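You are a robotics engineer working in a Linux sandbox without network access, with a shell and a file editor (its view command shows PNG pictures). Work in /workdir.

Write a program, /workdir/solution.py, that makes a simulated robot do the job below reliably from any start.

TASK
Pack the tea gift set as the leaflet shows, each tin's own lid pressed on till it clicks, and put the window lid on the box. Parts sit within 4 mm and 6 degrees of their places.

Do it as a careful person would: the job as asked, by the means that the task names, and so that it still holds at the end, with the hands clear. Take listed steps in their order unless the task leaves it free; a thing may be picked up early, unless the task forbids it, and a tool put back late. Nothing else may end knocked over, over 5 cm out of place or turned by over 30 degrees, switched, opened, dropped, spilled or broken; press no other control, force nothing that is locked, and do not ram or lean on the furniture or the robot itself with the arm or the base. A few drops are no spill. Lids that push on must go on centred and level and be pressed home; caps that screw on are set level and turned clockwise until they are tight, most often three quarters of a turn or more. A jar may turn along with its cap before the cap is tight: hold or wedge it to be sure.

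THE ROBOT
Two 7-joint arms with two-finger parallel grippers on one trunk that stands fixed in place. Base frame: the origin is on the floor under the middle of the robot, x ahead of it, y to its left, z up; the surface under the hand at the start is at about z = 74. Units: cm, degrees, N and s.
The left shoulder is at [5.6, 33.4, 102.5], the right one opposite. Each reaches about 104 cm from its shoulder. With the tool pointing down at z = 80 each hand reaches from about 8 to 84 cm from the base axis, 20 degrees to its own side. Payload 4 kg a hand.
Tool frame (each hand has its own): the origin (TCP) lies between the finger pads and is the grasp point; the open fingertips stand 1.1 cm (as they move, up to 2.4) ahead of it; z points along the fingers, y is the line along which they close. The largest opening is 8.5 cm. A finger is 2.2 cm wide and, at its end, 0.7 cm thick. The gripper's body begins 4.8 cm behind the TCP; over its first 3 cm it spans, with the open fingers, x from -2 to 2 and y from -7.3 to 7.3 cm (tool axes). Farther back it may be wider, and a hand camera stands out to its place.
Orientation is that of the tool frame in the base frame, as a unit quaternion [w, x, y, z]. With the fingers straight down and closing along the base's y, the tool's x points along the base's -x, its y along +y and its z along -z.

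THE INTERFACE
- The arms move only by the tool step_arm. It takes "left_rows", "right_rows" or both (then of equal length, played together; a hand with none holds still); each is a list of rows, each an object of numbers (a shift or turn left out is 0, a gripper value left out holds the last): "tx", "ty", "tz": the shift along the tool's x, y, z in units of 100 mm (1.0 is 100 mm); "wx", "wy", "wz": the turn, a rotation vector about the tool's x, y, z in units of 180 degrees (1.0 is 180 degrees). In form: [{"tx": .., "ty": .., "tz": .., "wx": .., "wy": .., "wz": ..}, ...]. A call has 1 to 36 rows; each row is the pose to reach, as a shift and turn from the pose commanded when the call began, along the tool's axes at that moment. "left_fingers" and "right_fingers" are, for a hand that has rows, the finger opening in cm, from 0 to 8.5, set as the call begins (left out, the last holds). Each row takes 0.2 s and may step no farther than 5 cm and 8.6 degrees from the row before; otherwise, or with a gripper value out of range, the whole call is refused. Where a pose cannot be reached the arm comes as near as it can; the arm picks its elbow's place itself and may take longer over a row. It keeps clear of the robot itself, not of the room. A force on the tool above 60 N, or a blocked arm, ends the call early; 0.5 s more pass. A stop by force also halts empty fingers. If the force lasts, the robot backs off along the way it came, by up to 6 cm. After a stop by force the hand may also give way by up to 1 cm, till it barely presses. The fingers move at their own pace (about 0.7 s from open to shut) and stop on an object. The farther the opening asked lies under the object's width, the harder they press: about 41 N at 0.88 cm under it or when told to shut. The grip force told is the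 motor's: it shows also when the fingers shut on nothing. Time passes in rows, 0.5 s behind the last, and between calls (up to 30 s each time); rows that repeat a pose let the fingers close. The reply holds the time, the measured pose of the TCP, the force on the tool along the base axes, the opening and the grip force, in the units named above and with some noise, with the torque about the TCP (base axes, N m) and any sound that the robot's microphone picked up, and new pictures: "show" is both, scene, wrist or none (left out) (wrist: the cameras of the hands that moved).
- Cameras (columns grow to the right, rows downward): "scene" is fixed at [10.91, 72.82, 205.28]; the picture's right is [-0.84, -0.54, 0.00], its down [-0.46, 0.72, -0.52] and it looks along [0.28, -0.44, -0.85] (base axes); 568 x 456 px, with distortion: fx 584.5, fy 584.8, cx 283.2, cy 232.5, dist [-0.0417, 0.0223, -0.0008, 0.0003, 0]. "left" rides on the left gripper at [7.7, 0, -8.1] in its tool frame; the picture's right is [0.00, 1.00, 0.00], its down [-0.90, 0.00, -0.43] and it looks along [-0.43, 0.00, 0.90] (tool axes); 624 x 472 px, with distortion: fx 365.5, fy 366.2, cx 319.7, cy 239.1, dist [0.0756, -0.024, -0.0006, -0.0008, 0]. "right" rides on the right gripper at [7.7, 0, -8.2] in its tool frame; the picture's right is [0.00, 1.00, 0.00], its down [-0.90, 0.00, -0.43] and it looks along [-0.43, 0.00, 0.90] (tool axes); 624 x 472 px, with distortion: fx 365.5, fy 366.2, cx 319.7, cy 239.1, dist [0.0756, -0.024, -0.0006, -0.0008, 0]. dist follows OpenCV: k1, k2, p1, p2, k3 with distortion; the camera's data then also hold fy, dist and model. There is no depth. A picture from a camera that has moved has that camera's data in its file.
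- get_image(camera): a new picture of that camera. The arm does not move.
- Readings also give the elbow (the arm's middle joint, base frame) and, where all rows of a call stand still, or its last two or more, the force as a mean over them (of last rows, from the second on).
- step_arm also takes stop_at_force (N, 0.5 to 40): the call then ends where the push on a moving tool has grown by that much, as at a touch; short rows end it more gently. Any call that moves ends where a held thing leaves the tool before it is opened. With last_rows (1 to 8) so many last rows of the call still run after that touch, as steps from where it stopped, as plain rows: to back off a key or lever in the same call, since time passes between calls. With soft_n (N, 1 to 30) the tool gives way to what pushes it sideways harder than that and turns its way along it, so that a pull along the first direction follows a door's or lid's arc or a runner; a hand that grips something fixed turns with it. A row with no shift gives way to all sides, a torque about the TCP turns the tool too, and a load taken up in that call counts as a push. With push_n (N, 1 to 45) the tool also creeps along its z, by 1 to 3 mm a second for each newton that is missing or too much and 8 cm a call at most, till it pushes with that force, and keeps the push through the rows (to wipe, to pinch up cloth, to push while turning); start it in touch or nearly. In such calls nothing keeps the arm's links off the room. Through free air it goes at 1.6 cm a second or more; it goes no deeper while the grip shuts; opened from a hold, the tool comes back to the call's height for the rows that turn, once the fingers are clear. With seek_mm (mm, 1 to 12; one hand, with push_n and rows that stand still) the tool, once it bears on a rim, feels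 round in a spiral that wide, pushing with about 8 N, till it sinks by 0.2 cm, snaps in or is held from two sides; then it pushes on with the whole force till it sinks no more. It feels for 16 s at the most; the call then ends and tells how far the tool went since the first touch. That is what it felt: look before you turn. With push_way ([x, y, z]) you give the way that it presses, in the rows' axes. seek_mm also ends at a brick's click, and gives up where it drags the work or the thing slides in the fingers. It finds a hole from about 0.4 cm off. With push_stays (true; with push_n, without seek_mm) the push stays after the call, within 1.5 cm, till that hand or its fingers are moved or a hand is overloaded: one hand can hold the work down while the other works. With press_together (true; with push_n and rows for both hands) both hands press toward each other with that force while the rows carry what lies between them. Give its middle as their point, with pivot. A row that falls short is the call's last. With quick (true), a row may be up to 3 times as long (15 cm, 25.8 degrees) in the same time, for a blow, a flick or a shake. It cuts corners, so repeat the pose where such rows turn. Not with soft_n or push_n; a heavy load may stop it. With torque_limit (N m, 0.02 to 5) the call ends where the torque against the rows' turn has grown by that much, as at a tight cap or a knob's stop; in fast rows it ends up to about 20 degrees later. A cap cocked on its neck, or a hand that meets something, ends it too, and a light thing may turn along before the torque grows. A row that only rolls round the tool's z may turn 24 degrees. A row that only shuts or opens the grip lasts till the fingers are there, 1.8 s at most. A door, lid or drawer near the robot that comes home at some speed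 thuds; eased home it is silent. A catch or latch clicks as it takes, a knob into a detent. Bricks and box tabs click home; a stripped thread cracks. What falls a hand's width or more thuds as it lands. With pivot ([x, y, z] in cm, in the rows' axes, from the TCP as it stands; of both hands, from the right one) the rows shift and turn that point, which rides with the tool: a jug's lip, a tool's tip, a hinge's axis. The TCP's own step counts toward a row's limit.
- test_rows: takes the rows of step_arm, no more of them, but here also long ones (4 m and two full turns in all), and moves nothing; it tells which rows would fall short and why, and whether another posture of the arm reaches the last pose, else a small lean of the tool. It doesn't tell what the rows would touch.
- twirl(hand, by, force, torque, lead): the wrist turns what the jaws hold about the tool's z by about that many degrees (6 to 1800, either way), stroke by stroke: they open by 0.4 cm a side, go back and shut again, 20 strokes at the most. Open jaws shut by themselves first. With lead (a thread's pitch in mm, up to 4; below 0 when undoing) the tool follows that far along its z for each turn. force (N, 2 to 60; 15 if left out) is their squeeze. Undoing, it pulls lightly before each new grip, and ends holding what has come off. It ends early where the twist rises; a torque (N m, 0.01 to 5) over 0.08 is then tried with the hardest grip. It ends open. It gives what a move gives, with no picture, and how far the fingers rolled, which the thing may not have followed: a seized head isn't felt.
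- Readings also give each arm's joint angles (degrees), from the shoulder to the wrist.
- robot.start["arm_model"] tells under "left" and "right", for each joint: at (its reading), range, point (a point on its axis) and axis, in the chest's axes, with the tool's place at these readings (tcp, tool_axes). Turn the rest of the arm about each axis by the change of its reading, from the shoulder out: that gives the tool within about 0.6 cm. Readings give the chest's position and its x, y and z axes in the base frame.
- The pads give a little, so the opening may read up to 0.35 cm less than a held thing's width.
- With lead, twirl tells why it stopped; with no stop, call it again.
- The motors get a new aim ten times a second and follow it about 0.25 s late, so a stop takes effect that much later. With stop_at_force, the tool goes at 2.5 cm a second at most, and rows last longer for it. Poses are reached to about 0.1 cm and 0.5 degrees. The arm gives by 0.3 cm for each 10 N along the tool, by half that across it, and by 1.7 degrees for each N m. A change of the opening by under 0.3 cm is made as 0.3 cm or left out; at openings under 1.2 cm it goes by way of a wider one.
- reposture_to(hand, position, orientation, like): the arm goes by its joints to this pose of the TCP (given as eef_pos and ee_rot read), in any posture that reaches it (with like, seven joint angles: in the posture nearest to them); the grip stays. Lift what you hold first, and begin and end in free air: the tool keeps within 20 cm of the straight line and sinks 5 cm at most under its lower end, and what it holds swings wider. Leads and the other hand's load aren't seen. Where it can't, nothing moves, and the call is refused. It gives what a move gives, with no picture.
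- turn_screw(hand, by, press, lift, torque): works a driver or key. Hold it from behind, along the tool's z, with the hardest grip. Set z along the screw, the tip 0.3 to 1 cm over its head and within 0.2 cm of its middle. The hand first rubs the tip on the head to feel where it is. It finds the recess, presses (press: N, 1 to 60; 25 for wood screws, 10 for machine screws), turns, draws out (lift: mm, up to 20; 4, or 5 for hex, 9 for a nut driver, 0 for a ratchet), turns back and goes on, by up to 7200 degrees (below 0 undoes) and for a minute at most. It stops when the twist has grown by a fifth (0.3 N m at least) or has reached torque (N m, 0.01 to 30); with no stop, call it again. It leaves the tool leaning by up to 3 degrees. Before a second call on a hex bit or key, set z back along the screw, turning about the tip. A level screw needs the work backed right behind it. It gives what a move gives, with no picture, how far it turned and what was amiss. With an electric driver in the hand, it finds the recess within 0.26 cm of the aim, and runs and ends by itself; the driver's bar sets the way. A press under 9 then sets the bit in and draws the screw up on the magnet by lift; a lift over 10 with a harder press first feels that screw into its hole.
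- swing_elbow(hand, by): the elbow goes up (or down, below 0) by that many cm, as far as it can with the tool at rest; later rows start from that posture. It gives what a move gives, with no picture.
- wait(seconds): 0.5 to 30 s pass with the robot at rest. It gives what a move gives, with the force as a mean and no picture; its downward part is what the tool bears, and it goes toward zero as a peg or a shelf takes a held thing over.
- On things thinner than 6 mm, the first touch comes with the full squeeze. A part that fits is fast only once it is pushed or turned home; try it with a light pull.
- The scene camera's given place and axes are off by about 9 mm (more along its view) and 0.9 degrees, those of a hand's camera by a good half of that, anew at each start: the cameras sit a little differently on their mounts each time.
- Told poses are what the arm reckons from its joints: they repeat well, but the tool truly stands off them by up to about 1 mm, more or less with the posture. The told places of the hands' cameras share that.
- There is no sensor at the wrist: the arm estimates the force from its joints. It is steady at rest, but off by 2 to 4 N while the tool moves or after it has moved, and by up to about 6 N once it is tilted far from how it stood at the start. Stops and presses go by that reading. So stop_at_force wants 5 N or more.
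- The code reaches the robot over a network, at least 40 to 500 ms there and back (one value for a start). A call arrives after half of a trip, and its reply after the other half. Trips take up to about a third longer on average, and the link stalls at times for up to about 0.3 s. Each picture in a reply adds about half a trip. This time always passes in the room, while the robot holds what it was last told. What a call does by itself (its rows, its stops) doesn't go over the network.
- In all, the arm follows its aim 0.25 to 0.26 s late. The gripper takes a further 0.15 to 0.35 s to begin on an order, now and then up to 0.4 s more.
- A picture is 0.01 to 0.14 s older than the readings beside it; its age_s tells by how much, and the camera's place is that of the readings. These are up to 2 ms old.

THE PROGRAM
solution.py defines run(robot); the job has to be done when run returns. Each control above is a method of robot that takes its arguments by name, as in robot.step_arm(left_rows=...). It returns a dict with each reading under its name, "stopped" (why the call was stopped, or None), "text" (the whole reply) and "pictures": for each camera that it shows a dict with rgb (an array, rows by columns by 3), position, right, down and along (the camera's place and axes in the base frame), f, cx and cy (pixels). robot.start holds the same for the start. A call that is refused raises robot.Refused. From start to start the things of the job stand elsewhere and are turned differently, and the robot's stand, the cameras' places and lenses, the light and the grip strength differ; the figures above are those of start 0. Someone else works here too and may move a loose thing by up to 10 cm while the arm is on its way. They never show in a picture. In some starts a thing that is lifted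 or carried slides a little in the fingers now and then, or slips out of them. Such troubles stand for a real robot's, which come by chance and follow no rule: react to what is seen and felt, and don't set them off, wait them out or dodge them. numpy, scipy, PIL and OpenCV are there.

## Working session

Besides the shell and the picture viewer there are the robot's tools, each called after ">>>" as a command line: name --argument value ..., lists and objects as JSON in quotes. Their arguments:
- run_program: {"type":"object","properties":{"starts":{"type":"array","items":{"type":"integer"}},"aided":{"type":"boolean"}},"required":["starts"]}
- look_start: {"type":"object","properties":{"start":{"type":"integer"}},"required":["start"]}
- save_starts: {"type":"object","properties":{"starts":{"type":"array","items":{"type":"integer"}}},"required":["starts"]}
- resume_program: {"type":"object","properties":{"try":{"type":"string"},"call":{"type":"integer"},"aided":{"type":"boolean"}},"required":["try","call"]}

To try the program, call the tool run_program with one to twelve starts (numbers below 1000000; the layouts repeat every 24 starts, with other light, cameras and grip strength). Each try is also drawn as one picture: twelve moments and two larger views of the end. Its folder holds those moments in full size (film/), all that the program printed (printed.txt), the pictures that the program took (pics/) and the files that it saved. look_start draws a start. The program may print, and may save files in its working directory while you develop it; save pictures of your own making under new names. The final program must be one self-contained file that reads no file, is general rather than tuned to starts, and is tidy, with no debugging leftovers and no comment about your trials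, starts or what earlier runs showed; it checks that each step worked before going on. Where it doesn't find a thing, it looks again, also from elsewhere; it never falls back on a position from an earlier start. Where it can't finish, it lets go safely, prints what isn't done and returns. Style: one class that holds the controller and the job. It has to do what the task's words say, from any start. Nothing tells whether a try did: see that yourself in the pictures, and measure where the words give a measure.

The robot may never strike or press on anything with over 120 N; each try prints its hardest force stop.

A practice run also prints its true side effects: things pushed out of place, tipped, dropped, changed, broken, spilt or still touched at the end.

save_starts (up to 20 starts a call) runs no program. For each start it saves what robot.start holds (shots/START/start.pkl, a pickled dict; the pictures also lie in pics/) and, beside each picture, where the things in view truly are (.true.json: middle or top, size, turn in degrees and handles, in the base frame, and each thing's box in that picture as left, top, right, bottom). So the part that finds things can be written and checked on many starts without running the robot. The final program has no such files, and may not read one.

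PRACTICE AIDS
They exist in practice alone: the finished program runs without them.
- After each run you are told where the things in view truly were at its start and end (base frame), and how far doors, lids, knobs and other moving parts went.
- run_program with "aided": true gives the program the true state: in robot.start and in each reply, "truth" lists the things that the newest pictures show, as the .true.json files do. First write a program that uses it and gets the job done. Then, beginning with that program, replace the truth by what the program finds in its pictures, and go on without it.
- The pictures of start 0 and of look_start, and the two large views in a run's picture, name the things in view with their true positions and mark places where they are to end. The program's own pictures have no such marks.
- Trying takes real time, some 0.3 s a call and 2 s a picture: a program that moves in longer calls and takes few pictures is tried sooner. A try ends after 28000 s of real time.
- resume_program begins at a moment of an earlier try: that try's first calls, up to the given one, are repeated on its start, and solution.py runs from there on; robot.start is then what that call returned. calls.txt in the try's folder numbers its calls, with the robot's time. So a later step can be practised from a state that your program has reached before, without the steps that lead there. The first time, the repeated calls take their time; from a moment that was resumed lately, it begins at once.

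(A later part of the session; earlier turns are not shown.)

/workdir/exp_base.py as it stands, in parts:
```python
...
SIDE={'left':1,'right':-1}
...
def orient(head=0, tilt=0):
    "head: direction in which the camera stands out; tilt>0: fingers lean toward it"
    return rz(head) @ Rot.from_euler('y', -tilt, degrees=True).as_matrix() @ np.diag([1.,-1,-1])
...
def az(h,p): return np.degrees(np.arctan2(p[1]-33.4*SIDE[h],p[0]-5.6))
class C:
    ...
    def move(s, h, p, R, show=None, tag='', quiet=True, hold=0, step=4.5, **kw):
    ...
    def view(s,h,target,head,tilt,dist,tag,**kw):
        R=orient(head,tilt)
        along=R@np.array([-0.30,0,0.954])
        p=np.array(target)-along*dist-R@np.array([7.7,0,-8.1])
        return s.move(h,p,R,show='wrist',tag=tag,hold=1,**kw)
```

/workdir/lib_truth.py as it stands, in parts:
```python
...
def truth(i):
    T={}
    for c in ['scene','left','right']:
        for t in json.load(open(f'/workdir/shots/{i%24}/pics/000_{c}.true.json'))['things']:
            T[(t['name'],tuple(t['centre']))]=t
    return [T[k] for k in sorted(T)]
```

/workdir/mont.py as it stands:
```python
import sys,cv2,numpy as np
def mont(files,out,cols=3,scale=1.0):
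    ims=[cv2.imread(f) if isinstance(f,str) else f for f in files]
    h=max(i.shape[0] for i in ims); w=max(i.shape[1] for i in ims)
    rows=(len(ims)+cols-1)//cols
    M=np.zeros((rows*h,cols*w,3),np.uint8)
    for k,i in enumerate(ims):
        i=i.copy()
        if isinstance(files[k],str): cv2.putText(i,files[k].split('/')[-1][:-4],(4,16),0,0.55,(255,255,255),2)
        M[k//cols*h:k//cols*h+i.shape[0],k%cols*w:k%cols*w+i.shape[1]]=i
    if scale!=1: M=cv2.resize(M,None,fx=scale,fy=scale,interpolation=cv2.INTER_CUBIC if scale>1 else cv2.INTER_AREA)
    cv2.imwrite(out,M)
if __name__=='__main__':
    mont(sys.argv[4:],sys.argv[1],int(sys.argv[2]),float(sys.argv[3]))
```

```bash
cd /workdir; ls runs; cat runs/007*/printed.txt | sed 's/  */ /g' | cut -c1-260 | head -24
```

```text
003_start4
004_start4
005_start4
006_start4
007_start4
 right [61.67 5.05 86. ] err [-0.06 0. 0.15] [ 0.17 -0.19 -0.03] F [3.5, 2.4, -0.5] gap 1.96 0.1 q7 86.5 125.0
 right [61.67 5.05 81.5 ] err [0.07 0.04 0.99] [ 0.11 -0.04 -0.03] F [2.3, 3.1, 2.9] gap 1.96 0.1 q7 85.7 ): FS's line, as far along as the tool got 128.1
 right [61.67 5.05 82.49] err [ 0.07 0.07 -0.04] [ 0.34 -0.39 -0.13] F [0.4, 2.2, 14.8] gap 2.0 0.4 q7 85.5 129.6
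 EXTRA {'heard': 'snap'}
 right [61.74 5.12 82.45] err [ 0.06 0.04 -0.14] [-0.09 -0.21 -0.18] F [-2.3, -1.3, 24.8] gap 2.16 3.4 q7 85.7 131.2
 right [61.8 5.16 82.31] err [ 0.04 0.05 -0.01] [-0.03 -0.36 -0.18] F [-3.2, -2.5, 34.6] gap 2.24 5.1 q7 85.7 132.8
 right [61.84 5.21 82.3 ] err [ 0.13 0.09 -0.03] [ 0.4 -0.54 -0.54] F [-3.7, -0.3, 42.8] gap 2.16 4.4 q7 85.5 135.1
 right [61.67 5.05 90. ] err [-0.29 -0.21 -3.42] [ 0.04 0.11 -0.39] F [1.7, 2.1, 2.2] gap 1.92 0.0 q7 86.6 ): the held thing left the tool; the commanded pose is now the measured one 136.1
 right [61.67 5.05 90. ] err [-0.05 0.03 0.01] [ 0.19 0.17 -0.39] F [1.9, 0.6, -1.9] gap 1.92 0.1 q7 88.3 136.9
 right [61.67 5.05 90. ] err [-0.02 0.03 0.05] [ 0.04 0.11 -0.39] F [1.5, 0.9, -1.3] gap 1.92 0.2 q7 88.3 137.7
 T [('oolong tea tin', [61.6, 5.0, 77.0], 100.0, 0, [74.4, 79.6]), ('oolong tin lid', [61.6, 5.0, 79.3], 3.0, 0, [78.6, 79.9])]
 left [53.7 23.18 76.35] err [-0.06 0. 0.09] [-0.04 0.11 0.03] F [0.8, -0.2, 0.0] gap 5.0 21.6 q7 114.3 146.6
 left [53.7 23.18 84.35] err [-0.1 0. 0.06] [-0.04 0.11 0.03] F [-0.4, 0.2, -0.5] gap 5.0 21.4 q7 115.4 148.3
 left [62.35 -1.55 80.35] err [-0.12 0.02 1.65] [ 0.06 0.15 -0.08] F [0.9, 0.3, 0.8] gap 5.0 21.4 q7 99.2 : FS's line, as far along as the tool got 154.1
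 T [('rose tea tin', [61.8, -1.6, 77.0], 34.0, 0, [74.4, 79.6]), ('rose tin lid', [62.3, -1.4, 80.2], -116.0, 1, [79.5, 80.9])]
 left [62.2 -1.55 80.35] err [-0.06 0.05 1.36] [-0.04 0.11 -0.08] F [0.1, -0.8, -0.5] gap 5.0 21.4 q7 99.1 : FS's line, as far along as the tool got 157.5
 T [('rose tea tin', [61.8, -1.6, 77.0], 33.0, 0, [74.4, 79.6]), ('rose tin lid', [62.1, -1.4, 80.0], -117.0, 15, [78.5, 81.5])]
 left [62.05 -1.55 80.35] err [-0.11 -0.01 0.79] [-0.04 0.11 0.03] F [0.3, -0.4, 2.3] gap 5.0 21.4 q7 98.8 ): FS's line, as far along as the tool got 161.4
 T [('rose tea tin', [62.0, -1.5, 77.0], 33.0, 0, [74.4, 79.6]), ('rose tin lid', [62.0, -1.5, 79.4], -118.0, 1, [78.7, 80.2])]
 left [61.65 -1.55 80.35] err [-0.09 -0. 1.47] [-0.04 0.11 0.03] F [0.4, -0.4, 0.4] gap 5.0 20.4 q7 98.5 : FS's line, as far along as the tool got 164.6
 T [('rose tea tin', [61.9, -1.4, 77.0], 32.0, 0, [74.4, 79.6]), ('rose tin lid', [61.7, -1.4, 80.1], -119.0, 4, [79.3, 81.0])]
 left [61.85 -1.55 80.35] err [-0.03 0.01 0.74] [-0.04 0.11 0.03] F [0.8, -0.1, 1.7] gap 4.96 20.5 q7 98.6 ): FS's line, as far along as the tool got 168.8
 T [('rose tea tin', [61.8, -1.4, 77.0], 32.0, 0, [74.4, 79.6]), ('rose tin lid', [61.9, -1.4, 79.4], -120.0, 0, [78.7, 80.1])]
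 EXTRA {'heard': 'snap'}
```

```bash
cd /workdir
cat > /tmp/a.py <<'E'
import pickle,cv2,sys,numpy as np
sys.path.insert(0,'/workdir')
from mont import mont
ims=[]
for i in range(24):
    d=pickle.load(open(f'shots/{i}/start.pkl','rb'))
    ims.append(d['pictures']['left' if i%2 else 'right']['rgb'][...,::-1])
mont(ims,'view/a.png',6,0.5)
E
python3 /tmp/a.py
```

```text
(no output)
```

View /workdir/view/a.png

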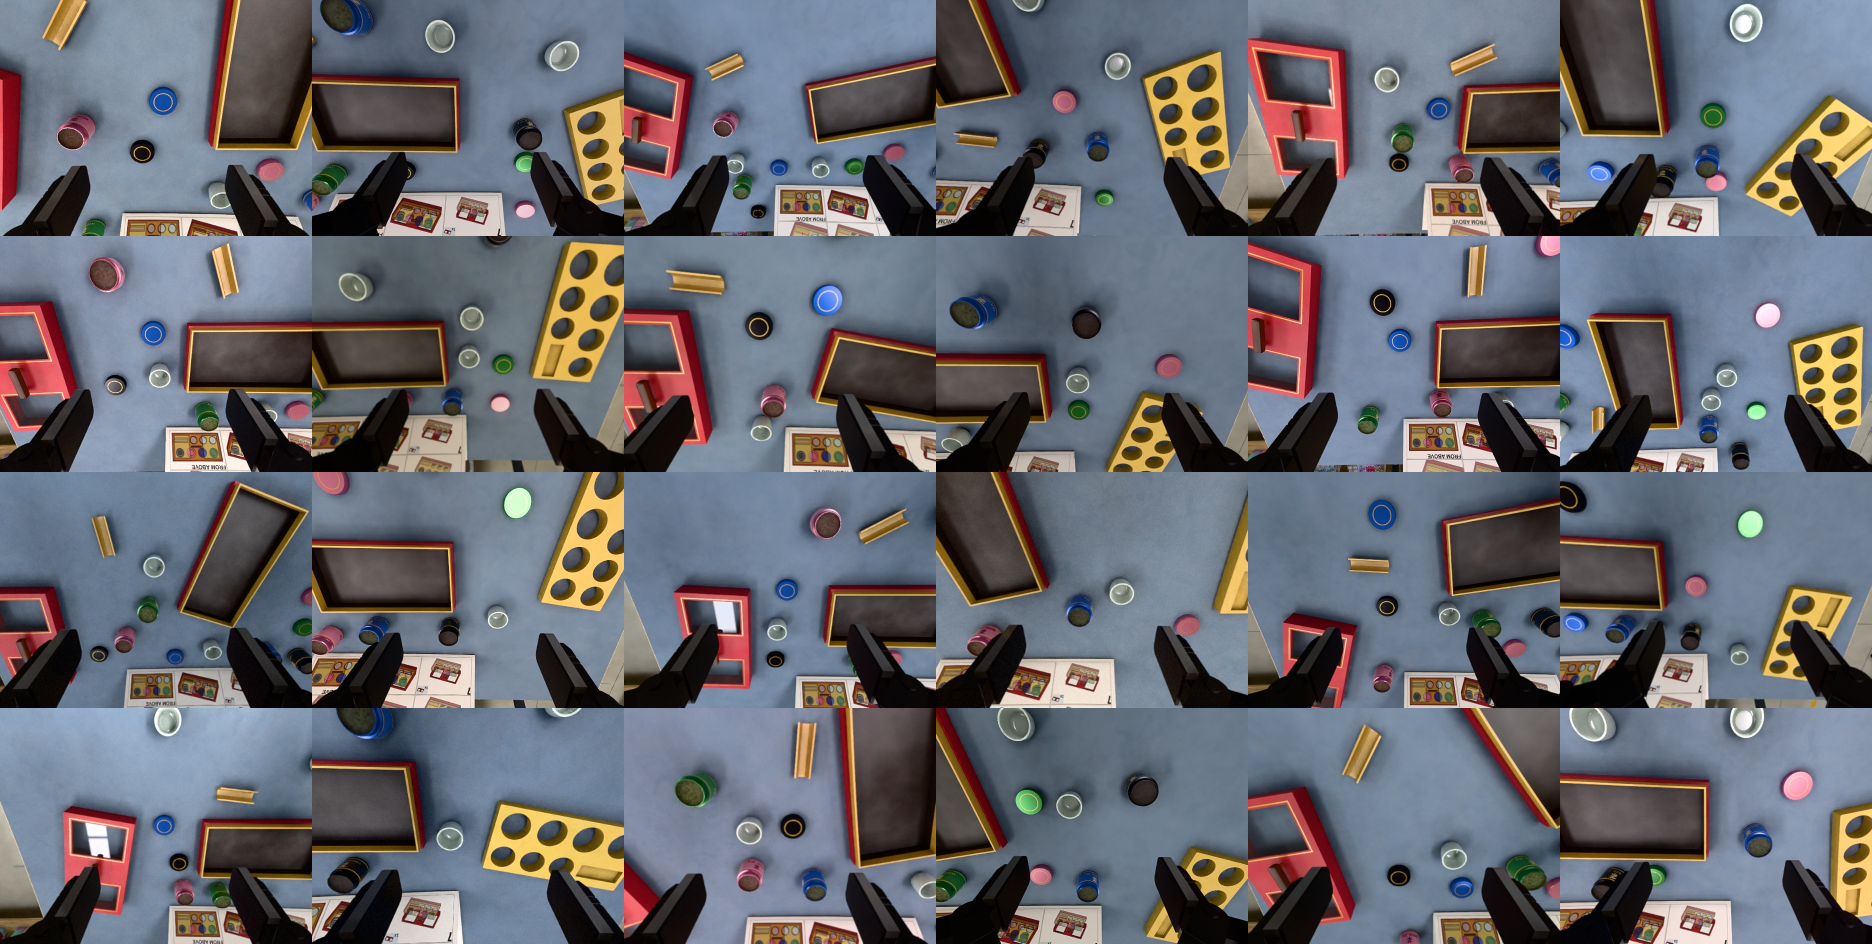

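```bash
cd /workdir; cat exp_base.py - > solution.py <<'E'
def run(robot):
    c=C(robot)
    T={t['name']:t for t in robot.start['truth']}
    R=orient(0,25.6); off=R@np.array([7.7,0,-8.1])
    c.move('right',np.array([42,-45,122])-off,R)
    for h in SIDE:
        s=SIDE[h]
        for x,y in [(42,45),(72,45),(72,13),(42,13)]:
            c.move(h,np.array([x,y*s,122])-off,R,show='wrist',tag='survey',hold=1)
        b=np.array(T['tea set box']['centre']); a=az(h,b)
        for hd,tl,d in [(70*s,10,33),(-20*s,15,25),(-110*s,0,30)]:
            c.view(h,b,a+hd,tl,d,'box')
        if h=='left': c.move(h,np.array([42,45*s,122])-off,R)
    pickle.dump(c.shots,open('shots.pkl','wb'))
E
```

```text
(no output)
```

>>> run_program --starts '[0,1,2,3,5,7,11,13,17,19,21,22]' --aided true

```text
start 0: the program ran to its end; ended at 56 s after 19 calls; force stops 0; side effects: none; picture: runs/008_start0/film.png
truly, at the start (base frame, cm): tea set box middle [50.5, 7.4, 76.0], turned 0.0 degrees; foam insert middle [76.1, 48.8, 75.2], turned -170.0 degrees; jasmine tea tin middle [89.7, -26.2, 76.6], turned 131.0 degrees; oolong tea tin middle [79.5, 24.9, 76.6], turned -120.0 degrees; rose tea tin middle [61.4, -24.8, 76.6], turned 91.0 degrees; smoked tea tin middle [75.7, 34.1, 76.6], turned 36.0 degrees; tasting cup middle [60.5, 33.8, 75.9], turned -26.0 degrees; tasting cup middle [77.2, 3.0, 75.9], turned -138.0 degrees; tasting cup middle [59.1, 22.5, 75.9], turned -84.0 degrees; bamboo scoop middle [43.8, -23.4, 74.9], turned 140.0 degrees; window lid middle [62.9, -45.0, 77.2], turned -19.0 degrees; jasmine tin lid middle [41.6, 22.1, 74.6], turned -66.0 degrees; oolong tin lid middle [56.3, -9.2, 74.6], turned 114.0 degrees; rose tin lid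 middle [71.8, 13.3, 74.6], turned -77.0 degrees; smoked tin lid middle [67.2, -13.5, 74.6], turned 7.0 degrees
truly, at the end (base frame, cm): tea set box middle [50.5, 7.4, 76.0], turned 0.0 degrees; foam insert middle [76.1, 48.8, 75.2], turned -170.0 degrees; jasmine tea tin middle [89.7, -26.2, 76.6], turned 131.0 degrees; oolong tea tin middle [79.5, 24.9, 76.6], turned -120.0 degrees; rose tea tin middle [61.4, -24.8, 76.6], turned 91.0 degrees; smoked tea tin middle [75.7, 34.1, 76.6], turned 36.0 degrees; tasting cup middle [60.5, 33.8, 75.9], turned -26.0 degrees; tasting cup middle [77.2, 3.0, 75.9], turned -138.0 degrees; tasting cup middle [59.1, 22.5, 75.9], turned -84.0 degrees; bamboo scoop middle [43.8, -23.4, 74.9], turned 140.0 degrees; window lid middle [62.9, -45.0, 77.2], turned -19.0 degrees; jasmine tin lid middle [41.6, 22.1, 74.6], turned -66.0 degrees; oolong tin lid middle [56.3, -9.2, 74.6], turned 114.0 degrees; rose tin lid middle [71.8, 13.3, 74.6], turned -77.0 degrees; smoked tin lid middle [67.2, -13.5, 74.6], turned 7.0 degrees

start 1: the program ran to its end; ended at 55 s after 19 calls; force stops 0; side effects: none; picture: runs/008_start1/film.png
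truly, at the start (base frame, cm): tea set box middle [57.7, 3.4, 76.0], turned -91.0 degrees; foam insert middle [66.9, 50.6, 75.2], turned -157.0 degrees; jasmine tea tin middle [73.2, -12.1, 76.6], turned 122.0 degrees; oolong tea tin middle [40.7, 1.6, 76.6], turned -130.0 degrees; rose tea tin middle [81.7, -21.2, 76.6], turned 154.0 degrees; smoked tea tin middle [61.5, 31.7, 76.6], turned -97.0 degrees; tasting cup middle [46.3, 35.2, 75.9], turned -123.0 degrees; tasting cup middle [63.3, -20.6, 75.9], turned -120.0 degrees; tasting cup middle [43.3, 15.4, 75.9], turned -45.0 degrees; bamboo scoop middle [45.4, -10.4, 74.9], turned -63.0 degrees; window lid middle [64.0, -40.9, 77.2], turned 165.0 degrees; jasmine tin lid middle [70.2, 32.9, 74.6], turned -35.0 degrees; oolong tin lid middle [54.1, -21.1, 74.6], turned -111.0 degrees; rose tin lid middle [85.8, 34.6, 74.6], turned 102.0 degrees; smoked tin lid middle [72.8, 4.1, 74.6], turned -123.0 degrees; leaflet middle [89.7, 7.0, 87.3], turned -90.0 degrees
truly, at the end (base frame, cm): tea set box middle [57.7, 3.4, 76.0], turned -91.0 degrees; foam insert middle [66.9, 50.6, 75.2], turned -157.0 degrees; jasmine tea tin middle [73.2, -12.1, 76.6], turned 122.0 degrees; oolong tea tin middle [40.7, 1.6, 76.6], turned -130.0 degrees; rose tea tin middle [81.7, -21.2, 76.6], turned 154.0 degrees; smoked tea tin middle [61.5, 31.7, 76.6], turned -97.0 degrees; tasting cup middle [46.3, 35.2, 75.9], turned -123.0 degrees; tasting cup middle [63.3, -20.6, 75.9], turned -120.0 degrees; tasting cup middle [43.3, 15.4, 75.9], turned -45.0 degrees; bamboo scoop middle [45.4, -10.4, 74.9], turned -63.0 degrees; window lid middle [64.0, -40.9, 77.2], turned 165.0 degrees; jasmine tin lid middle [70.2, 32.9, 74.6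], turned -35.0 degrees; oolong tin lid middle [54.1, -21.1, 74.6], turned -111.0 degrees; rose tin lid middle [85.8, 34.6, 74.6], turned 102.0 degrees; smoked tin lid middle [72.8, 4.1, 74.6], turned -123.0 degrees; leaflet middle [89.7, 7.0, 87.3], turned -90.0 degrees

start 2: the program ran to its end; ended at 56 s after 19 calls; force stops 0; side effects: none; picture: runs/008_start2/film.png
truly, at the start (base frame, cm): tea set box middle [50.8, 3.2, 76.0], turned 101.0 degrees; foam insert middle [59.4, 45.0, 75.2], turned 11.0 degrees; jasmine tea tin middle [76.1, -29.4, 76.6], turned 148.0 degrees; oolong tea tin middle [71.7, 27.5, 76.6], turned 170.0 degrees; rose tea tin middle [55.7, -31.5, 76.6], turned 69.0 degrees; smoked tea tin middle [43.0, 23.7, 76.6], turned 97.0 degrees; tasting cup middle [54.2, 22.9, 75.9], turned 91.0 degrees; tasting cup middle [67.8, -30.5, 75.9], turned -27.0 degrees; tasting cup middle [69.3, -7.4, 75.9], turned 136.0 degrees; bamboo scoop middle [42.4, -30.2, 74.9], turned 113.0 degrees; window lid middle [55.5, -49.9, 77.2], turned 160.0 degrees; jasmine tin lid middle [70.4, 2.8, 74.6], turned -104.0 degrees; oolong tin lid middle [70.9, -18.8, 74.6], turned -132.0 degrees; rose tin lid middle [65.4, 12.5, 74.6], turned 96.0 degrees; smoked tin lid middle [89.0, -25.9, 74.6], turned 103.0 degrees
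truly, at the end (base frame, cm): tea set box middle [50.8, 3.2, 76.0], turned 101.0 degrees; foam insert middle [59.4, 45.0, 75.2], turned 11.0 degrees; jasmine tea tin middle [76.1, -29.4, 76.6], turned 148.0 degrees; oolong tea tin middle [71.7, 27.5, 76.6], turned 170.0 degrees; rose tea tin middle [55.7, -31.5, 76.6], turned 69.0 degrees; smoked tea tin middle [43.0, 23.7, 76.6], turned 97.0 degrees; tasting cup middle [54.2, 22.9, 75.9], turned 91.0 degrees; tasting cup middle [67.8, -30.5, 75.9], turned -27.0 degrees; tasting cup middle [69.3, -7.4, 75.9], turned 136.0 degrees; bamboo scoop middle [42.4, -30.2, 74.9], turned 113.0 degrees; window lid middle [55.5, -49.9, 77.2], turned 160.0 degrees; jasmine tin lid middle [70.4, 2.8, 74.6], turned -104.0 degrees; oolong tin lid middle [70.9, -18.8, 74.6], turned -132.0 degrees; rose tin lid middle [65.4, 12.5, 74.6], turned 96.0 degrees; smoked tin lid middle [89.0, -25.9, 74.6], turned 103.0 degrees; leaflet middle [87.6, 0.8, 87.3], turned -91.0 degrees

start 3: the program ran to its end; ended at 55 s after 19 calls; force stops 0; side effects: none; picture: runs/008_start3/film.png
truly, at the start (base frame, cm): tea set box middle [39.7, -2.5, 76.0], turned 10.0 degrees; foam insert middle [59.8, 43.2, 75.2], turned 20.0 degrees; jasmine tea tin middle [68.0, -17.6, 76.6], turned -123.0 degrees; oolong tea tin middle [64.6, 23.4, 76.6], turned 94.0 degrees; rose tea tin middle [82.3, -30.7, 76.6], turned 166.0 degrees; smoked tea tin middle [66.4, 9.3, 76.6], turned -120.0 degrees; tasting cup middle [36.3, 12.5, 75.9], turned 175.0 degrees; tasting cup middle [72.0, -29.9, 75.9], turned 84.0 degrees; tasting cup middle [46.8, 26.9, 75.9], turned -132.0 degrees; bamboo scoop middle [63.3, -4.0, 74.9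], turned -98.0 degrees; window lid middle [65.1, -48.9, 77.2], turned 12.0 degrees; jasmine tin lid middle [82.7, 25.2, 74.6], turned -86.0 degrees; oolong tin lid middle [53.8, -17.2, 74.6], turned 81.0 degrees; rose tin lid middle [54.4, 16.4, 74.6], turned 180.0 degrees; smoked tin lid middle [55.8, -24.5, 74.6], turned -10.0 degrees
truly, at the end (base frame, cm): tea set box middle [39.7, -2.5, 76.0], turned 10.0 degrees; foam insert middle [59.8, 43.2, 75.2], turned 20.0 degrees; jasmine tea tin middle [68.0, -17.6, 76.6], turned -123.0 degrees; oolong tea tin middle [64.6, 23.4, 76.6], turned 94.0 degrees; rose tea tin middle [82.3, -30.7, 76.6], turned 166.0 degrees; smoked tea tin middle [66.4, 9.3, 76.6], turned -120.0 degrees; tasting cup middle [36.3, 12.5, 75.9], turned 175.0 degrees; tasting cup middle [72.0, -29.9, 75.9], turned 84.0 degrees; tasting cup middle [46.8, 26.9, 75.9], turned -132.0 degrees; bamboo scoop middle [63.3, -4.0, 74.9], turned -98.0 degrees; window lid middle [65.1, -48.9, 77.2], turned 12.0 degrees; jasmine tin lid middle [82.7, 25.2, 74.6], turned -86.0 degrees; oolong tin lid middle [53.8, -17.2, 74.6], turned 81.0 degrees; rose tin lid middle [54.4, 16.4, 74.6], turned 180.0 degrees; smoked tin lid middle [55.8, -24.5, 74.6], turned -10.0 degrees

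start 5: the program ran to its end; ended at 57 s after 19 calls; force stops 0; side effects: none; picture: runs/008_start5/film.png
truly, at the start (base frame, cm): tea set box middle [46.4, 11.8, 76.0], turned 179.0 degrees; foam insert middle [69.0, 48.0, 75.2], turned 148.0 degrees; jasmine tea tin middle [39.0, -9.2, 76.6], turned 98.0 degrees; oolong tea tin middle [67.4, 26.7, 76.6], turned 105.0 degrees; rose tea tin middle [68.7, -26.3, 76.6], turned -92.0 degrees; smoked tea tin middle [72.7, 16.8, 76.6], turned -91.0 degrees; tasting cup middle [60.2, -2.8, 75.9], turned -139.0 degrees; tasting cup middle [70.8, -10.6, 75.9], turned -117.0 degrees; tasting cup middle [42.1, 33.0, 75.9], turned 91.0 degrees; bamboo scoop middle [51.6, -11.7, 74.9], turned 94.0 degrees; window lid middle [46.7, -44.5, 77.2], turned 0.0 degrees; jasmine tin lid middle [57.9, 27.9, 74.6], turned 115.0 degrees; oolong tin lid middle [71.6, 2.7, 74.6], turned -151.0 degrees; rose tin lid middle [74.7, 28.3, 74.6], turned 175.0 degrees; smoked tin lid middle [43.0, -24.7, 74.6], turned 3.0 degrees
truly, at the end (base frame, cm): tea set box middle [46.4, 11.8, 76.0], turned 179.0 degrees; foam insert middle [69.0, 48.0, 75.2], turned 148.0 degrees; jasmine tea tin middle [39.0, -9.2, 76.6], turned 98.0 degrees; oolong tea tin middle [67.4, 26.7, 76.6], turned 105.0 degrees; rose tea tin middle [68.7, -26.3, 76.6], turned -92.0 degrees; smoked tea tin middle [72.7, 16.8, 76.6], turned -91.0 degrees; tasting cup middle [60.2, -2.8, 75.9], turned -139.0 degrees; tasting cup middle [70.8, -10.6, 75.9], turned -117.0 degrees; tasting cup middle [42.1, 33.0, 75.9], turned 91.0 degrees; bamboo scoop middle [51.6, -11.7, 74.9], turned 94.0 degrees; window lid middle [46.7, -44.5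, 77.2], turned 0.0 degrees; jasmine tin lid middle [57.9, 27.9, 74.6], turned 115.0 degrees; oolong tin lid middle [71.6, 2.7, 74.6], turned -151.0 degrees; rose tin lid middle [74.7, 28.3, 74.6], turned 175.0 degrees

start 7: the program ran to its end; ended at 60 s after 19 calls; force stops 0; side effects: none; picture: runs/008_start7/film.png
truly, at the start (base frame, cm): tea set box middle [61.1, -0.6, 76.0], turned -89.0 degrees; foam insert middle [53.7, 42.0, 75.2], turned -5.0 degrees; jasmine tea tin middle [73.3, -20.7, 76.6], turned 29.0 degrees; oolong tea tin middle [73.8, 14.8, 76.6], turned -160.0 degrees; rose tea tin middle [74.5, 1.4, 76.6], turned -134.0 degrees; smoked tea tin middle [37.5, 24.0, 76.6], turned -90.0 degrees; tasting cup middle [52.1, 19.7, 75.9], turned -145.0 degrees; tasting cup middle [46.5, -1.5, 75.9], turned -10.0 degrees; tasting cup middle [60.9, 19.1, 75.9], turned -79.0 degrees; bamboo scoop middle [55.1, -23.3, 74.9], turned 86.0 degrees; window lid middle [63.3, -50.1, 77.2], turned -167.0 degrees; jasmine tin lid middle [64.1, 27.2, 74.6], turned -85.0 degrees; oolong tin lid middle [44.2, -18.1, 74.6], turned -146.0 degrees; rose tin lid middle [75.8, 27.2, 74.6], turned 111.0 degrees; smoked tin lid middle [81.0, -32.8, 74.6], turned 120.0 degrees
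truly, at the end (base frame, cm): tea set box middle [61.1, -0.6, 76.0], turned -89.0 degrees; foam insert middle [53.7, 42.0, 75.2], turned -5.0 degrees; jasmine tea tin middle [73.3, -20.7, 76.6], turned 29.0 degrees; oolong tea tin middle [73.8, 14.8, 76.6], turned -160.0 degrees; rose tea tin middle [74.5, 1.4, 76.6], turned -134.0 degrees; smoked tea tin middle [37.5, 24.0, 76.6], turned -90.0 degrees; tasting cup middle [52.1, 19.7, 75.9], turned -145.0 degrees; tasting cup middle [46.5, -1.5, 75.9], turned -10.0 degrees; tasting cup middle [60.9, 19.1, 75.9], turned -79.0 degrees; bamboo scoop middle [55.1, -23.3, 74.9], turned 86.0 degrees; window lid middle [63.3, -50.1, 77.2], turned -167.0 degrees; jasmine tin lid middle [64.1, 27.2, 74.6], turned -85.0 degrees; oolong tin lid middle [44.2, -18.1, 74.6], turned -146.0 degrees; rose tin lid middle [75.8, 27.2, 74.6], turned 111.0 degrees; smoked tin lid middle [81.0, -32.8, 74.6], turned 120.0 degrees; leaflet middle [89.7, -3.0, 87.3], turned -90.0 degrees

start 11: the program ran to its end; ended at 53 s after 19 calls; force stops 0; side effects: none; picture: runs/008_start11/film.png
truly, at the start (base frame, cm): tea set box middle [59.2, -4.1, 76.0], turned -180.0 degrees; foam insert middle [61.9, 39.3, 75.2], turned 17.0 degrees; jasmine tea tin middle [66.7, -26.6, 76.6], turned 154.0 degrees; oolong tea tin middle [74.9, 10.6, 76.6], turned 46.0 degrees; rose tea tin middle [52.8, -29.8, 76.6], turned 63.0 degrees; smoked tea tin middle [85.0, 19.4, 76.6], turned -3.0 degrees; tasting cup middle [58.3, 15.0, 75.9], turned 84.0 degrees; tasting cup middle [75.2, -28.7, 75.9], turned -179.0 degrees; tasting cup middle [65.2, 11.4, 75.9], turned -72.0 degrees; bamboo scoop middle [73.0, -18.1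, 74.9], turned 165.0 degrees; window lid middle [68.2, -56.0, 77.2], turned 1.0 degrees; jasmine tin lid middle [70.3, 23.2, 74.6], turned -103.0 degrees; oolong tin lid middle [49.8, -19.2, 74.6], turned 135.0 degrees; rose tin lid middle [45.0, 23.2, 74.6], turned 100.0 degrees; smoked tin lid middle [78.6, -41.4, 74.6], turned -148.0 degrees
truly, at the end (base frame, cm): tea set box middle [59.2, -4.1, 76.0], turned -180.0 degrees; foam insert middle [61.9, 39.3, 75.2], turned 17.0 degrees; jasmine tea tin middle [66.7, -26.6, 76.6], turned 154.0 degrees; oolong tea tin middle [74.9, 10.6, 76.6], turned 46.0 degrees; rose tea tin middle [52.8, -29.8, 76.6], turned 63.0 degrees; smoked tea tin middle [85.0, 19.4, 76.6], turned -3.0 degrees; tasting cup middle [58.3, 15.0, 75.9], turned 84.0 degrees; tasting cup middle [75.2, -28.7, 75.9], turned -179.0 degrees; tasting cup middle [65.2, 11.4, 75.9], turned -72.0 degrees; bamboo scoop middle [73.0, -18.1, 74.9], turned 165.0 degrees; window lid middle [68.2, -56.0, 77.2], turned 1.0 degrees; jasmine tin lid middle [70.3, 23.2, 74.6], turned -103.0 degrees; oolong tin lid middle [49.8, -19.2, 74.6], turned 135.0 degrees; rose tin lid middle [45.0, 23.2, 74.6], turned 100.0 degrees; smoked tin lid middle [78.6, -41.4, 74.6], turned -148.0 degrees; leaflet middle [94.7, -8.1, 87.3], turned -89.0 degrees

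start 13: the program ran to its end; ended at 57 s after 19 calls; force stops 0; side effects: none; picture: runs/008_start13/film.png
truly, at the start (base frame, cm): tea set box middle [57.8, 0.5, 76.0], turned -90.0 degrees; foam insert middle [50.7, 43.0, 75.2], turned 171.0 degrees; jasmine tea tin middle [55.0, -30.6, 76.6], turned -99.0 degrees; oolong tea tin middle [70.8, -4.4, 76.6], turned -80.0 degrees; rose tea tin middle [73.5, -16.2, 76.6], turned 142.0 degrees; smoked tea tin middle [71.2, 13.3, 76.6], turned 13.0 degrees; tasting cup middle [36.2, 12.1, 75.9], turned 77.0 degrees; tasting cup middle [59.3, -22.7, 75.9], turned 71.0 degrees; tasting cup middle [67.0, 24.7, 75.9], turned 172.0 degrees; bamboo scoop middle [37.1, -17.2, 74.9], turned 6.0 degrees; window lid middle [62.3, -50.9, 77.2], turned 173.0 degrees; jasmine tin lid middle [43.4, 26.9, 74.6], turned -16.0 degrees; oolong tin lid middle [69.9, -28.3, 74.6], turned 12.0 degrees; rose tin lid middle [40.0, -5.4, 74.6], turned 52.0 degrees; smoked tin lid middle [65.3, -36.1, 74.6], turned -112.0 degrees
truly, at the end (base frame, cm): tea set box middle [57.8, 0.5, 76.0], turned -90.0 degrees; foam insert middle [50.7, 43.0, 75.2], turned 171.0 degrees; jasmine tea tin middle [55.0, -30.6, 76.6], turned -99.0 degrees; oolong tea tin middle [70.8, -4.4, 76.6], turned -80.0 degrees; rose tea tin middle [73.5, -16.2, 76.6], turned 142.0 degrees; smoked tea tin middle [71.2, 13.3, 76.6], turned 13.0 degrees; tasting cup middle [36.2, 12.1, 75.9], turned 77.0 degrees; tasting cup middle [59.3, -22.7, 75.9], turned 71.0 degrees; tasting cup middle [67.0, 24.7, 75.9], turned 172.0 degrees; bamboo scoop middle [37.1, -17.2, 74.9], turned 6.0 degrees; window lid middle [62.3, -50.9, 77.2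], turned 173.0 degrees; jasmine tin lid middle [43.4, 26.9, 74.6], turned -16.0 degrees; oolong tin lid middle [69.9, -28.3, 74.6], turned 12.0 degrees; rose tin lid middle [40.0, -5.4, 74.6], turned 52.0 degrees; smoked tin lid middle [65.3, -36.1, 74.6], turned -112.0 degrees; leaflet middle [89.8, -1.6, 87.3], turned -91.0 degrees

start 17: the program ran to its end; ended at 60 s after 19 calls; force stops 0; side effects: none; picture: runs/008_start17/film.png
truly, at the start (base frame, cm): tea set box middle [56.2, -5.2, 76.0], turned -92.0 degrees; foam insert middle [73.7, 42.5, 75.2], turned 171.0 degrees; jasmine tea tin middle [78.1, -38.0, 76.6], turned -72.0 degrees; oolong tea tin middle [69.8, -2.5, 76.6], turned -85.0 degrees; rose tea tin middle [56.7, -32.3, 76.6], turned -9.0 degrees; smoked tea tin middle [72.3, 14.3, 76.6], turned -130.0 degrees; tasting cup middle [78.4, 26.7, 75.9], turned 81.0 degrees; tasting cup middle [70.6, 5.3, 75.9], turned 63.0 degrees; bamboo scoop middle [71.5, -24.5, 74.9], turned -158.0 degrees; window lid middle [56.4, -48.6, 77.2], turned 20.0 degrees; jasmine tin lid middle [45.8, 27.5, 74.6], turned 99.0 degrees; oolong tin lid middle [69.2, -13.9, 74.6], turned -9.0 degrees; rose tin lid middle [59.2, 16.0, 74.6], turned 87.0 degrees; smoked tin lid middle [41.7, -6.0, 74.6], turned -132.0 degrees
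truly, at the end (base frame, cm): tea set box middle [56.2, -5.2, 76.0], turned -92.0 degrees; foam insert middle [73.7, 42.5, 75.2], turned 171.0 degrees; jasmine tea tin middle [78.1, -38.0, 76.6], turned -72.0 degrees; oolong tea tin middle [69.8, -2.5, 76.6], turned -85.0 degrees; rose tea tin middle [56.7, -32.3, 76.6], turned -9.0 degrees; smoked tea tin middle [72.3, 14.3, 76.6], turned -130.0 degrees; tasting cup middle [78.4, 26.7, 75.9], turned 81.0 degrees; tasting cup middle [34.0, -14.8, 75.9], turned 179.0 degrees; tasting cup middle [70.6, 5.3, 75.9], turned 63.0 degrees; bamboo scoop middle [71.5, -24.5, 74.9], turned -158.0 degrees; window lid middle [56.4, -48.6, 77.2], turned 20.0 degrees; jasmine tin lid middle [45.8, 27.5, 74.6], turned 99.0 degrees; oolong tin lid middle [69.2, -13.9, 74.6], turned -9.0 degrees; rose tin lid middle [59.2, 16.0, 74.6], turned 87.0 degrees; smoked tin lid middle [41.7, -6.0, 74.6], turned -132.0 degrees; leaflet middle [89.7, -3.0, 87.3], turned -90.0 degrees

start 19: the program ran to its end; ended at 53 s after 19 calls; force stops 0; side effects: none; picture: runs/008_start19/film.png
truly, at the start (base frame, cm): tea set box middle [58.5, 7.0, 76.0], turned -90.0 degrees; foam insert middle [66.5, 47.2, 75.2], turned 79.0 degrees; jasmine tea tin middle [71.9, -16.9, 76.6], turned 72.0 degrees; oolong tea tin middle [45.4, 16.7, 76.6], turned -102.0 degrees; rose tea tin middle [44.3, -18.6, 76.6], turned -169.0 degrees; smoked tea tin middle [71.7, 6.8, 76.6], turned 95.0 degrees; tasting cup middle [63.1, 26.6, 75.9], turned -163.0 degrees; tasting cup middle [66.5, -25.7, 75.9], turned -98.0 degrees; tasting cup middle [43.1, 42.0, 75.9], turned 100.0 degrees; bamboo scoop middle [40.6, -26.5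, 74.9], turned -147.0 degrees; window lid middle [68.3, -41.2, 77.2], turned 10.0 degrees; jasmine tin lid middle [40.5, 28.0, 74.6], turned 139.0 degrees; oolong tin lid middle [63.3, -15.6, 74.6], turned 123.0 degrees; rose tin lid middle [39.7, 5.7, 74.6], turned 60.0 degrees; smoked tin lid middle [55.6, -15.0, 74.6], turned -95.0 degrees; leaflet middle [88.7, 6.8, 87.3], turned -88.0 degrees
truly, at the end (base frame, cm): tea set box middle [58.5, 7.0, 76.0], turned -90.0 degrees; foam insert middle [66.5, 47.2, 75.2], turned 79.0 degrees; jasmine tea tin middle [71.9, -16.9, 76.6], turned 72.0 degrees; oolong tea tin middle [45.4, 16.7, 76.6], turned -102.0 degrees; rose tea tin middle [44.3, -18.6, 76.6], turned -169.0 degrees; smoked tea tin middle [71.7, 6.8, 76.6], turned 95.0 degrees; tasting cup middle [63.1, 26.6, 75.9], turned -163.0 degrees; tasting cup middle [66.5, -25.7, 75.9], turned -98.0 degrees; tasting cup middle [43.1, 42.0, 75.9], turned 100.0 degrees; bamboo scoop middle [40.6, -26.5, 74.9], turned -147.0 degrees; window lid middle [68.3, -41.2, 77.2], turned 10.0 degrees; jasmine tin lid middle [40.5, 28.0, 74.6], turned 139.0 degrees; oolong tin lid middle [63.3, -15.6, 74.6], turned 123.0 degrees; rose tin lid middle [39.7, 5.7, 74.6], turned 60.0 degrees; smoked tin lid middle [55.6, -15.0, 74.6], turned -95.0 degrees; leaflet middle [88.7, 6.8, 87.3], turned -88.0 degrees

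start 21: the program ran to its end; ended at 59 s after 19 calls; force stops 0; side effects: none; picture: runs/008_start21/film.png
truly, at the start (base frame, cm): tea set box middle [54.2, 2.5, 76.0], turned -169.0 degrees; foam insert middle [82.3, 54.9, 75.2], turned -15.0 degrees; jasmine tea tin middle [76.4, -0.9, 76.6], turned 105.0 degrees; oolong tea tin middle [76.7, 29.7, 76.6], turned 55.0 degrees; rose tea tin middle [66.3, -12.5, 76.6], turned 9.0 degrees; smoked tea tin middle [54.5, 39.2, 76.6], turned 133.0 degrees; tasting cup middle [45.0, 19.5, 75.9], turned 74.0 degrees; tasting cup middle [79.0, 7.9, 75.9], turned -68.0 degrees; tasting cup middle [57.4, 26.6, 75.9], turned 107.0 degrees; bamboo scoop middle [49.5, -26.8, 74.9], turned -169.0 degrees; window lid middle [79.6, -37.5, 77.2], turned 2.0 degrees; jasmine tin lid middle [57.5, 18.7, 74.6], turned 136.0 degrees; oolong tin lid middle [58.5, -17.4, 74.6], turned 113.0 degrees; rose tin lid middle [75.2, 18.9, 74.6], turned 128.0 degrees; smoked tin lid middle [75.9, -19.1, 74.6], turned -115.0 degrees
truly, at the end (base frame, cm): tea set box middle [54.2, 2.5, 76.0], turned -169.0 degrees; foam insert middle [82.3, 54.9, 75.2], turned -15.0 degrees; jasmine tea tin middle [76.4, -0.9, 76.6], turned 105.0 degrees; oolong tea tin middle [76.7, 29.7, 76.6], turned 55.0 degrees; rose tea tin middle [66.3, -12.5, 76.6], turned 9.0 degrees; smoked tea tin middle [54.5, 39.2, 76.6], turned 133.0 degrees; tasting cup middle [45.0, 19.5, 75.9], turned 74.0 degrees; tasting cup middle [79.0, 7.9, 75.9], turned -68.0 degrees; tasting cup middle [57.4, 26.6, 75.9], turned 107.0 degrees; bamboo scoop middle [49.5, -26.8, 74.9], turned -169.0 degrees; window lid middle [79.6, -37.5, 77.2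], turned 2.0 degrees; jasmine tin lid middle [57.5, 18.7, 74.6], turned 136.0 degrees; oolong tin lid middle [58.5, -17.4, 74.6], turned 113.0 degrees; rose tin lid middle [75.2, 18.9, 74.6], turned 128.0 degrees; smoked tin lid middle [75.9, -19.1, 74.6], turned -115.0 degrees; leaflet middle [94.7, 12.0, 87.3], turned -90.0 degrees

start 22: the program ran to its end; ended at 60 s after 19 calls; force stops 0; side effects: none; picture: runs/008_start22/film.png
truly, at the start (base frame, cm): tea set box middle [40.8, -3.0, 76.0], turned -137.0 degrees; foam insert middle [64.5, 43.8, 75.2], turned 9.0 degrees; jasmine tea tin middle [65.9, -0.1, 76.6], turned 76.0 degrees; oolong tea tin middle [44.9, 27.0, 76.6], turned -90.0 degrees; rose tea tin middle [89.1, -22.5, 76.6], turned -87.0 degrees; smoked tea tin middle [71.7, 20.3, 76.6], turned 45.0 degrees; tasting cup middle [61.4, 8.2, 75.9], turned 100.0 degrees; tasting cup middle [62.3, -14.4, 75.9], turned 10.0 degrees; tasting cup middle [62.0, 15.9, 75.9], turned -21.0 degrees; bamboo scoop middle [44.7, -30.2, 74.9], turned 148.0 degrees; window lid middle [65.3, -45.5, 77.2], turned 10.0 degrees; jasmine tin lid middle [62.8, 25.5, 74.6], turned 136.0 degrees; oolong tin lid middle [72.0, -11.0, 74.6], turned 40.0 degrees; rose tin lid middle [71.5, 9.5, 74.6], turned -61.0 degrees; smoked tin lid middle [68.8, -24.9, 74.6], turned 138.0 degrees
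truly, at the end (base frame, cm): tea set box middle [40.8, -3.0, 76.0], turned -137.0 degrees; foam insert middle [64.5, 43.8, 75.2], turned 9.0 degrees; jasmine tea tin middle [65.9, -0.1, 76.6], turned 76.0 degrees; oolong tea tin middle [44.9, 27.0, 76.6], turned -90.0 degrees; rose tea tin middle [89.1, -22.5, 76.6], turned -87.0 degrees; smoked tea tin middle [71.7, 20.3, 76.6], turned 45.0 degrees; tasting cup middle [61.4, 8.2, 75.9], turned 100.0 degrees; tasting cup middle [62.3, -14.4, 75.9], turned 10.0 degrees; tasting cup middle [62.0, 15.9, 75.9], turned -21.0 degrees; bamboo scoop middle [44.7, -30.2, 74.9], turned 148.0 degrees; window lid middle [65.3, -45.5, 77.2], turned 10.0 degrees; jasmine tin lid middle [62.8, 25.5, 74.6], turned 136.0 degrees; oolong tin lid middle [72.0, -11.0, 74.6], turned 40.0 degrees; rose tin lid middle [71.5, 9.5, 74.6], turned -61.0 degrees; smoked tin lid middle [68.8, -24.9, 74.6], turned 138.0 degrees
```

```bash
cd /workdir; cat runs/008*/printed.txt | head
cat > /tmp/a.py <<'E'
import pickle,cv2,sys,numpy as np
sys.path.insert(0,'/workdir')
from mont import mont
ims=[]
S=pickle.load(open(f'runs/008_start21/shots.pkl','rb'))
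ims=[r['pictures'][h]['rgb'][...,::-1] for t,h,r in S if t=='survey']
for i in (0,7,13,22):
    t,h,r=pickle.load(open(f'runs/008_start{i}/shots.pkl','rb'))[9]
    ims.append(r['pictures'][h]['rgb'][...,::-1])
mont(ims,'view/a.png',4,0.75)
E
python3 /tmp/a.py
```

```text
(no output)
```

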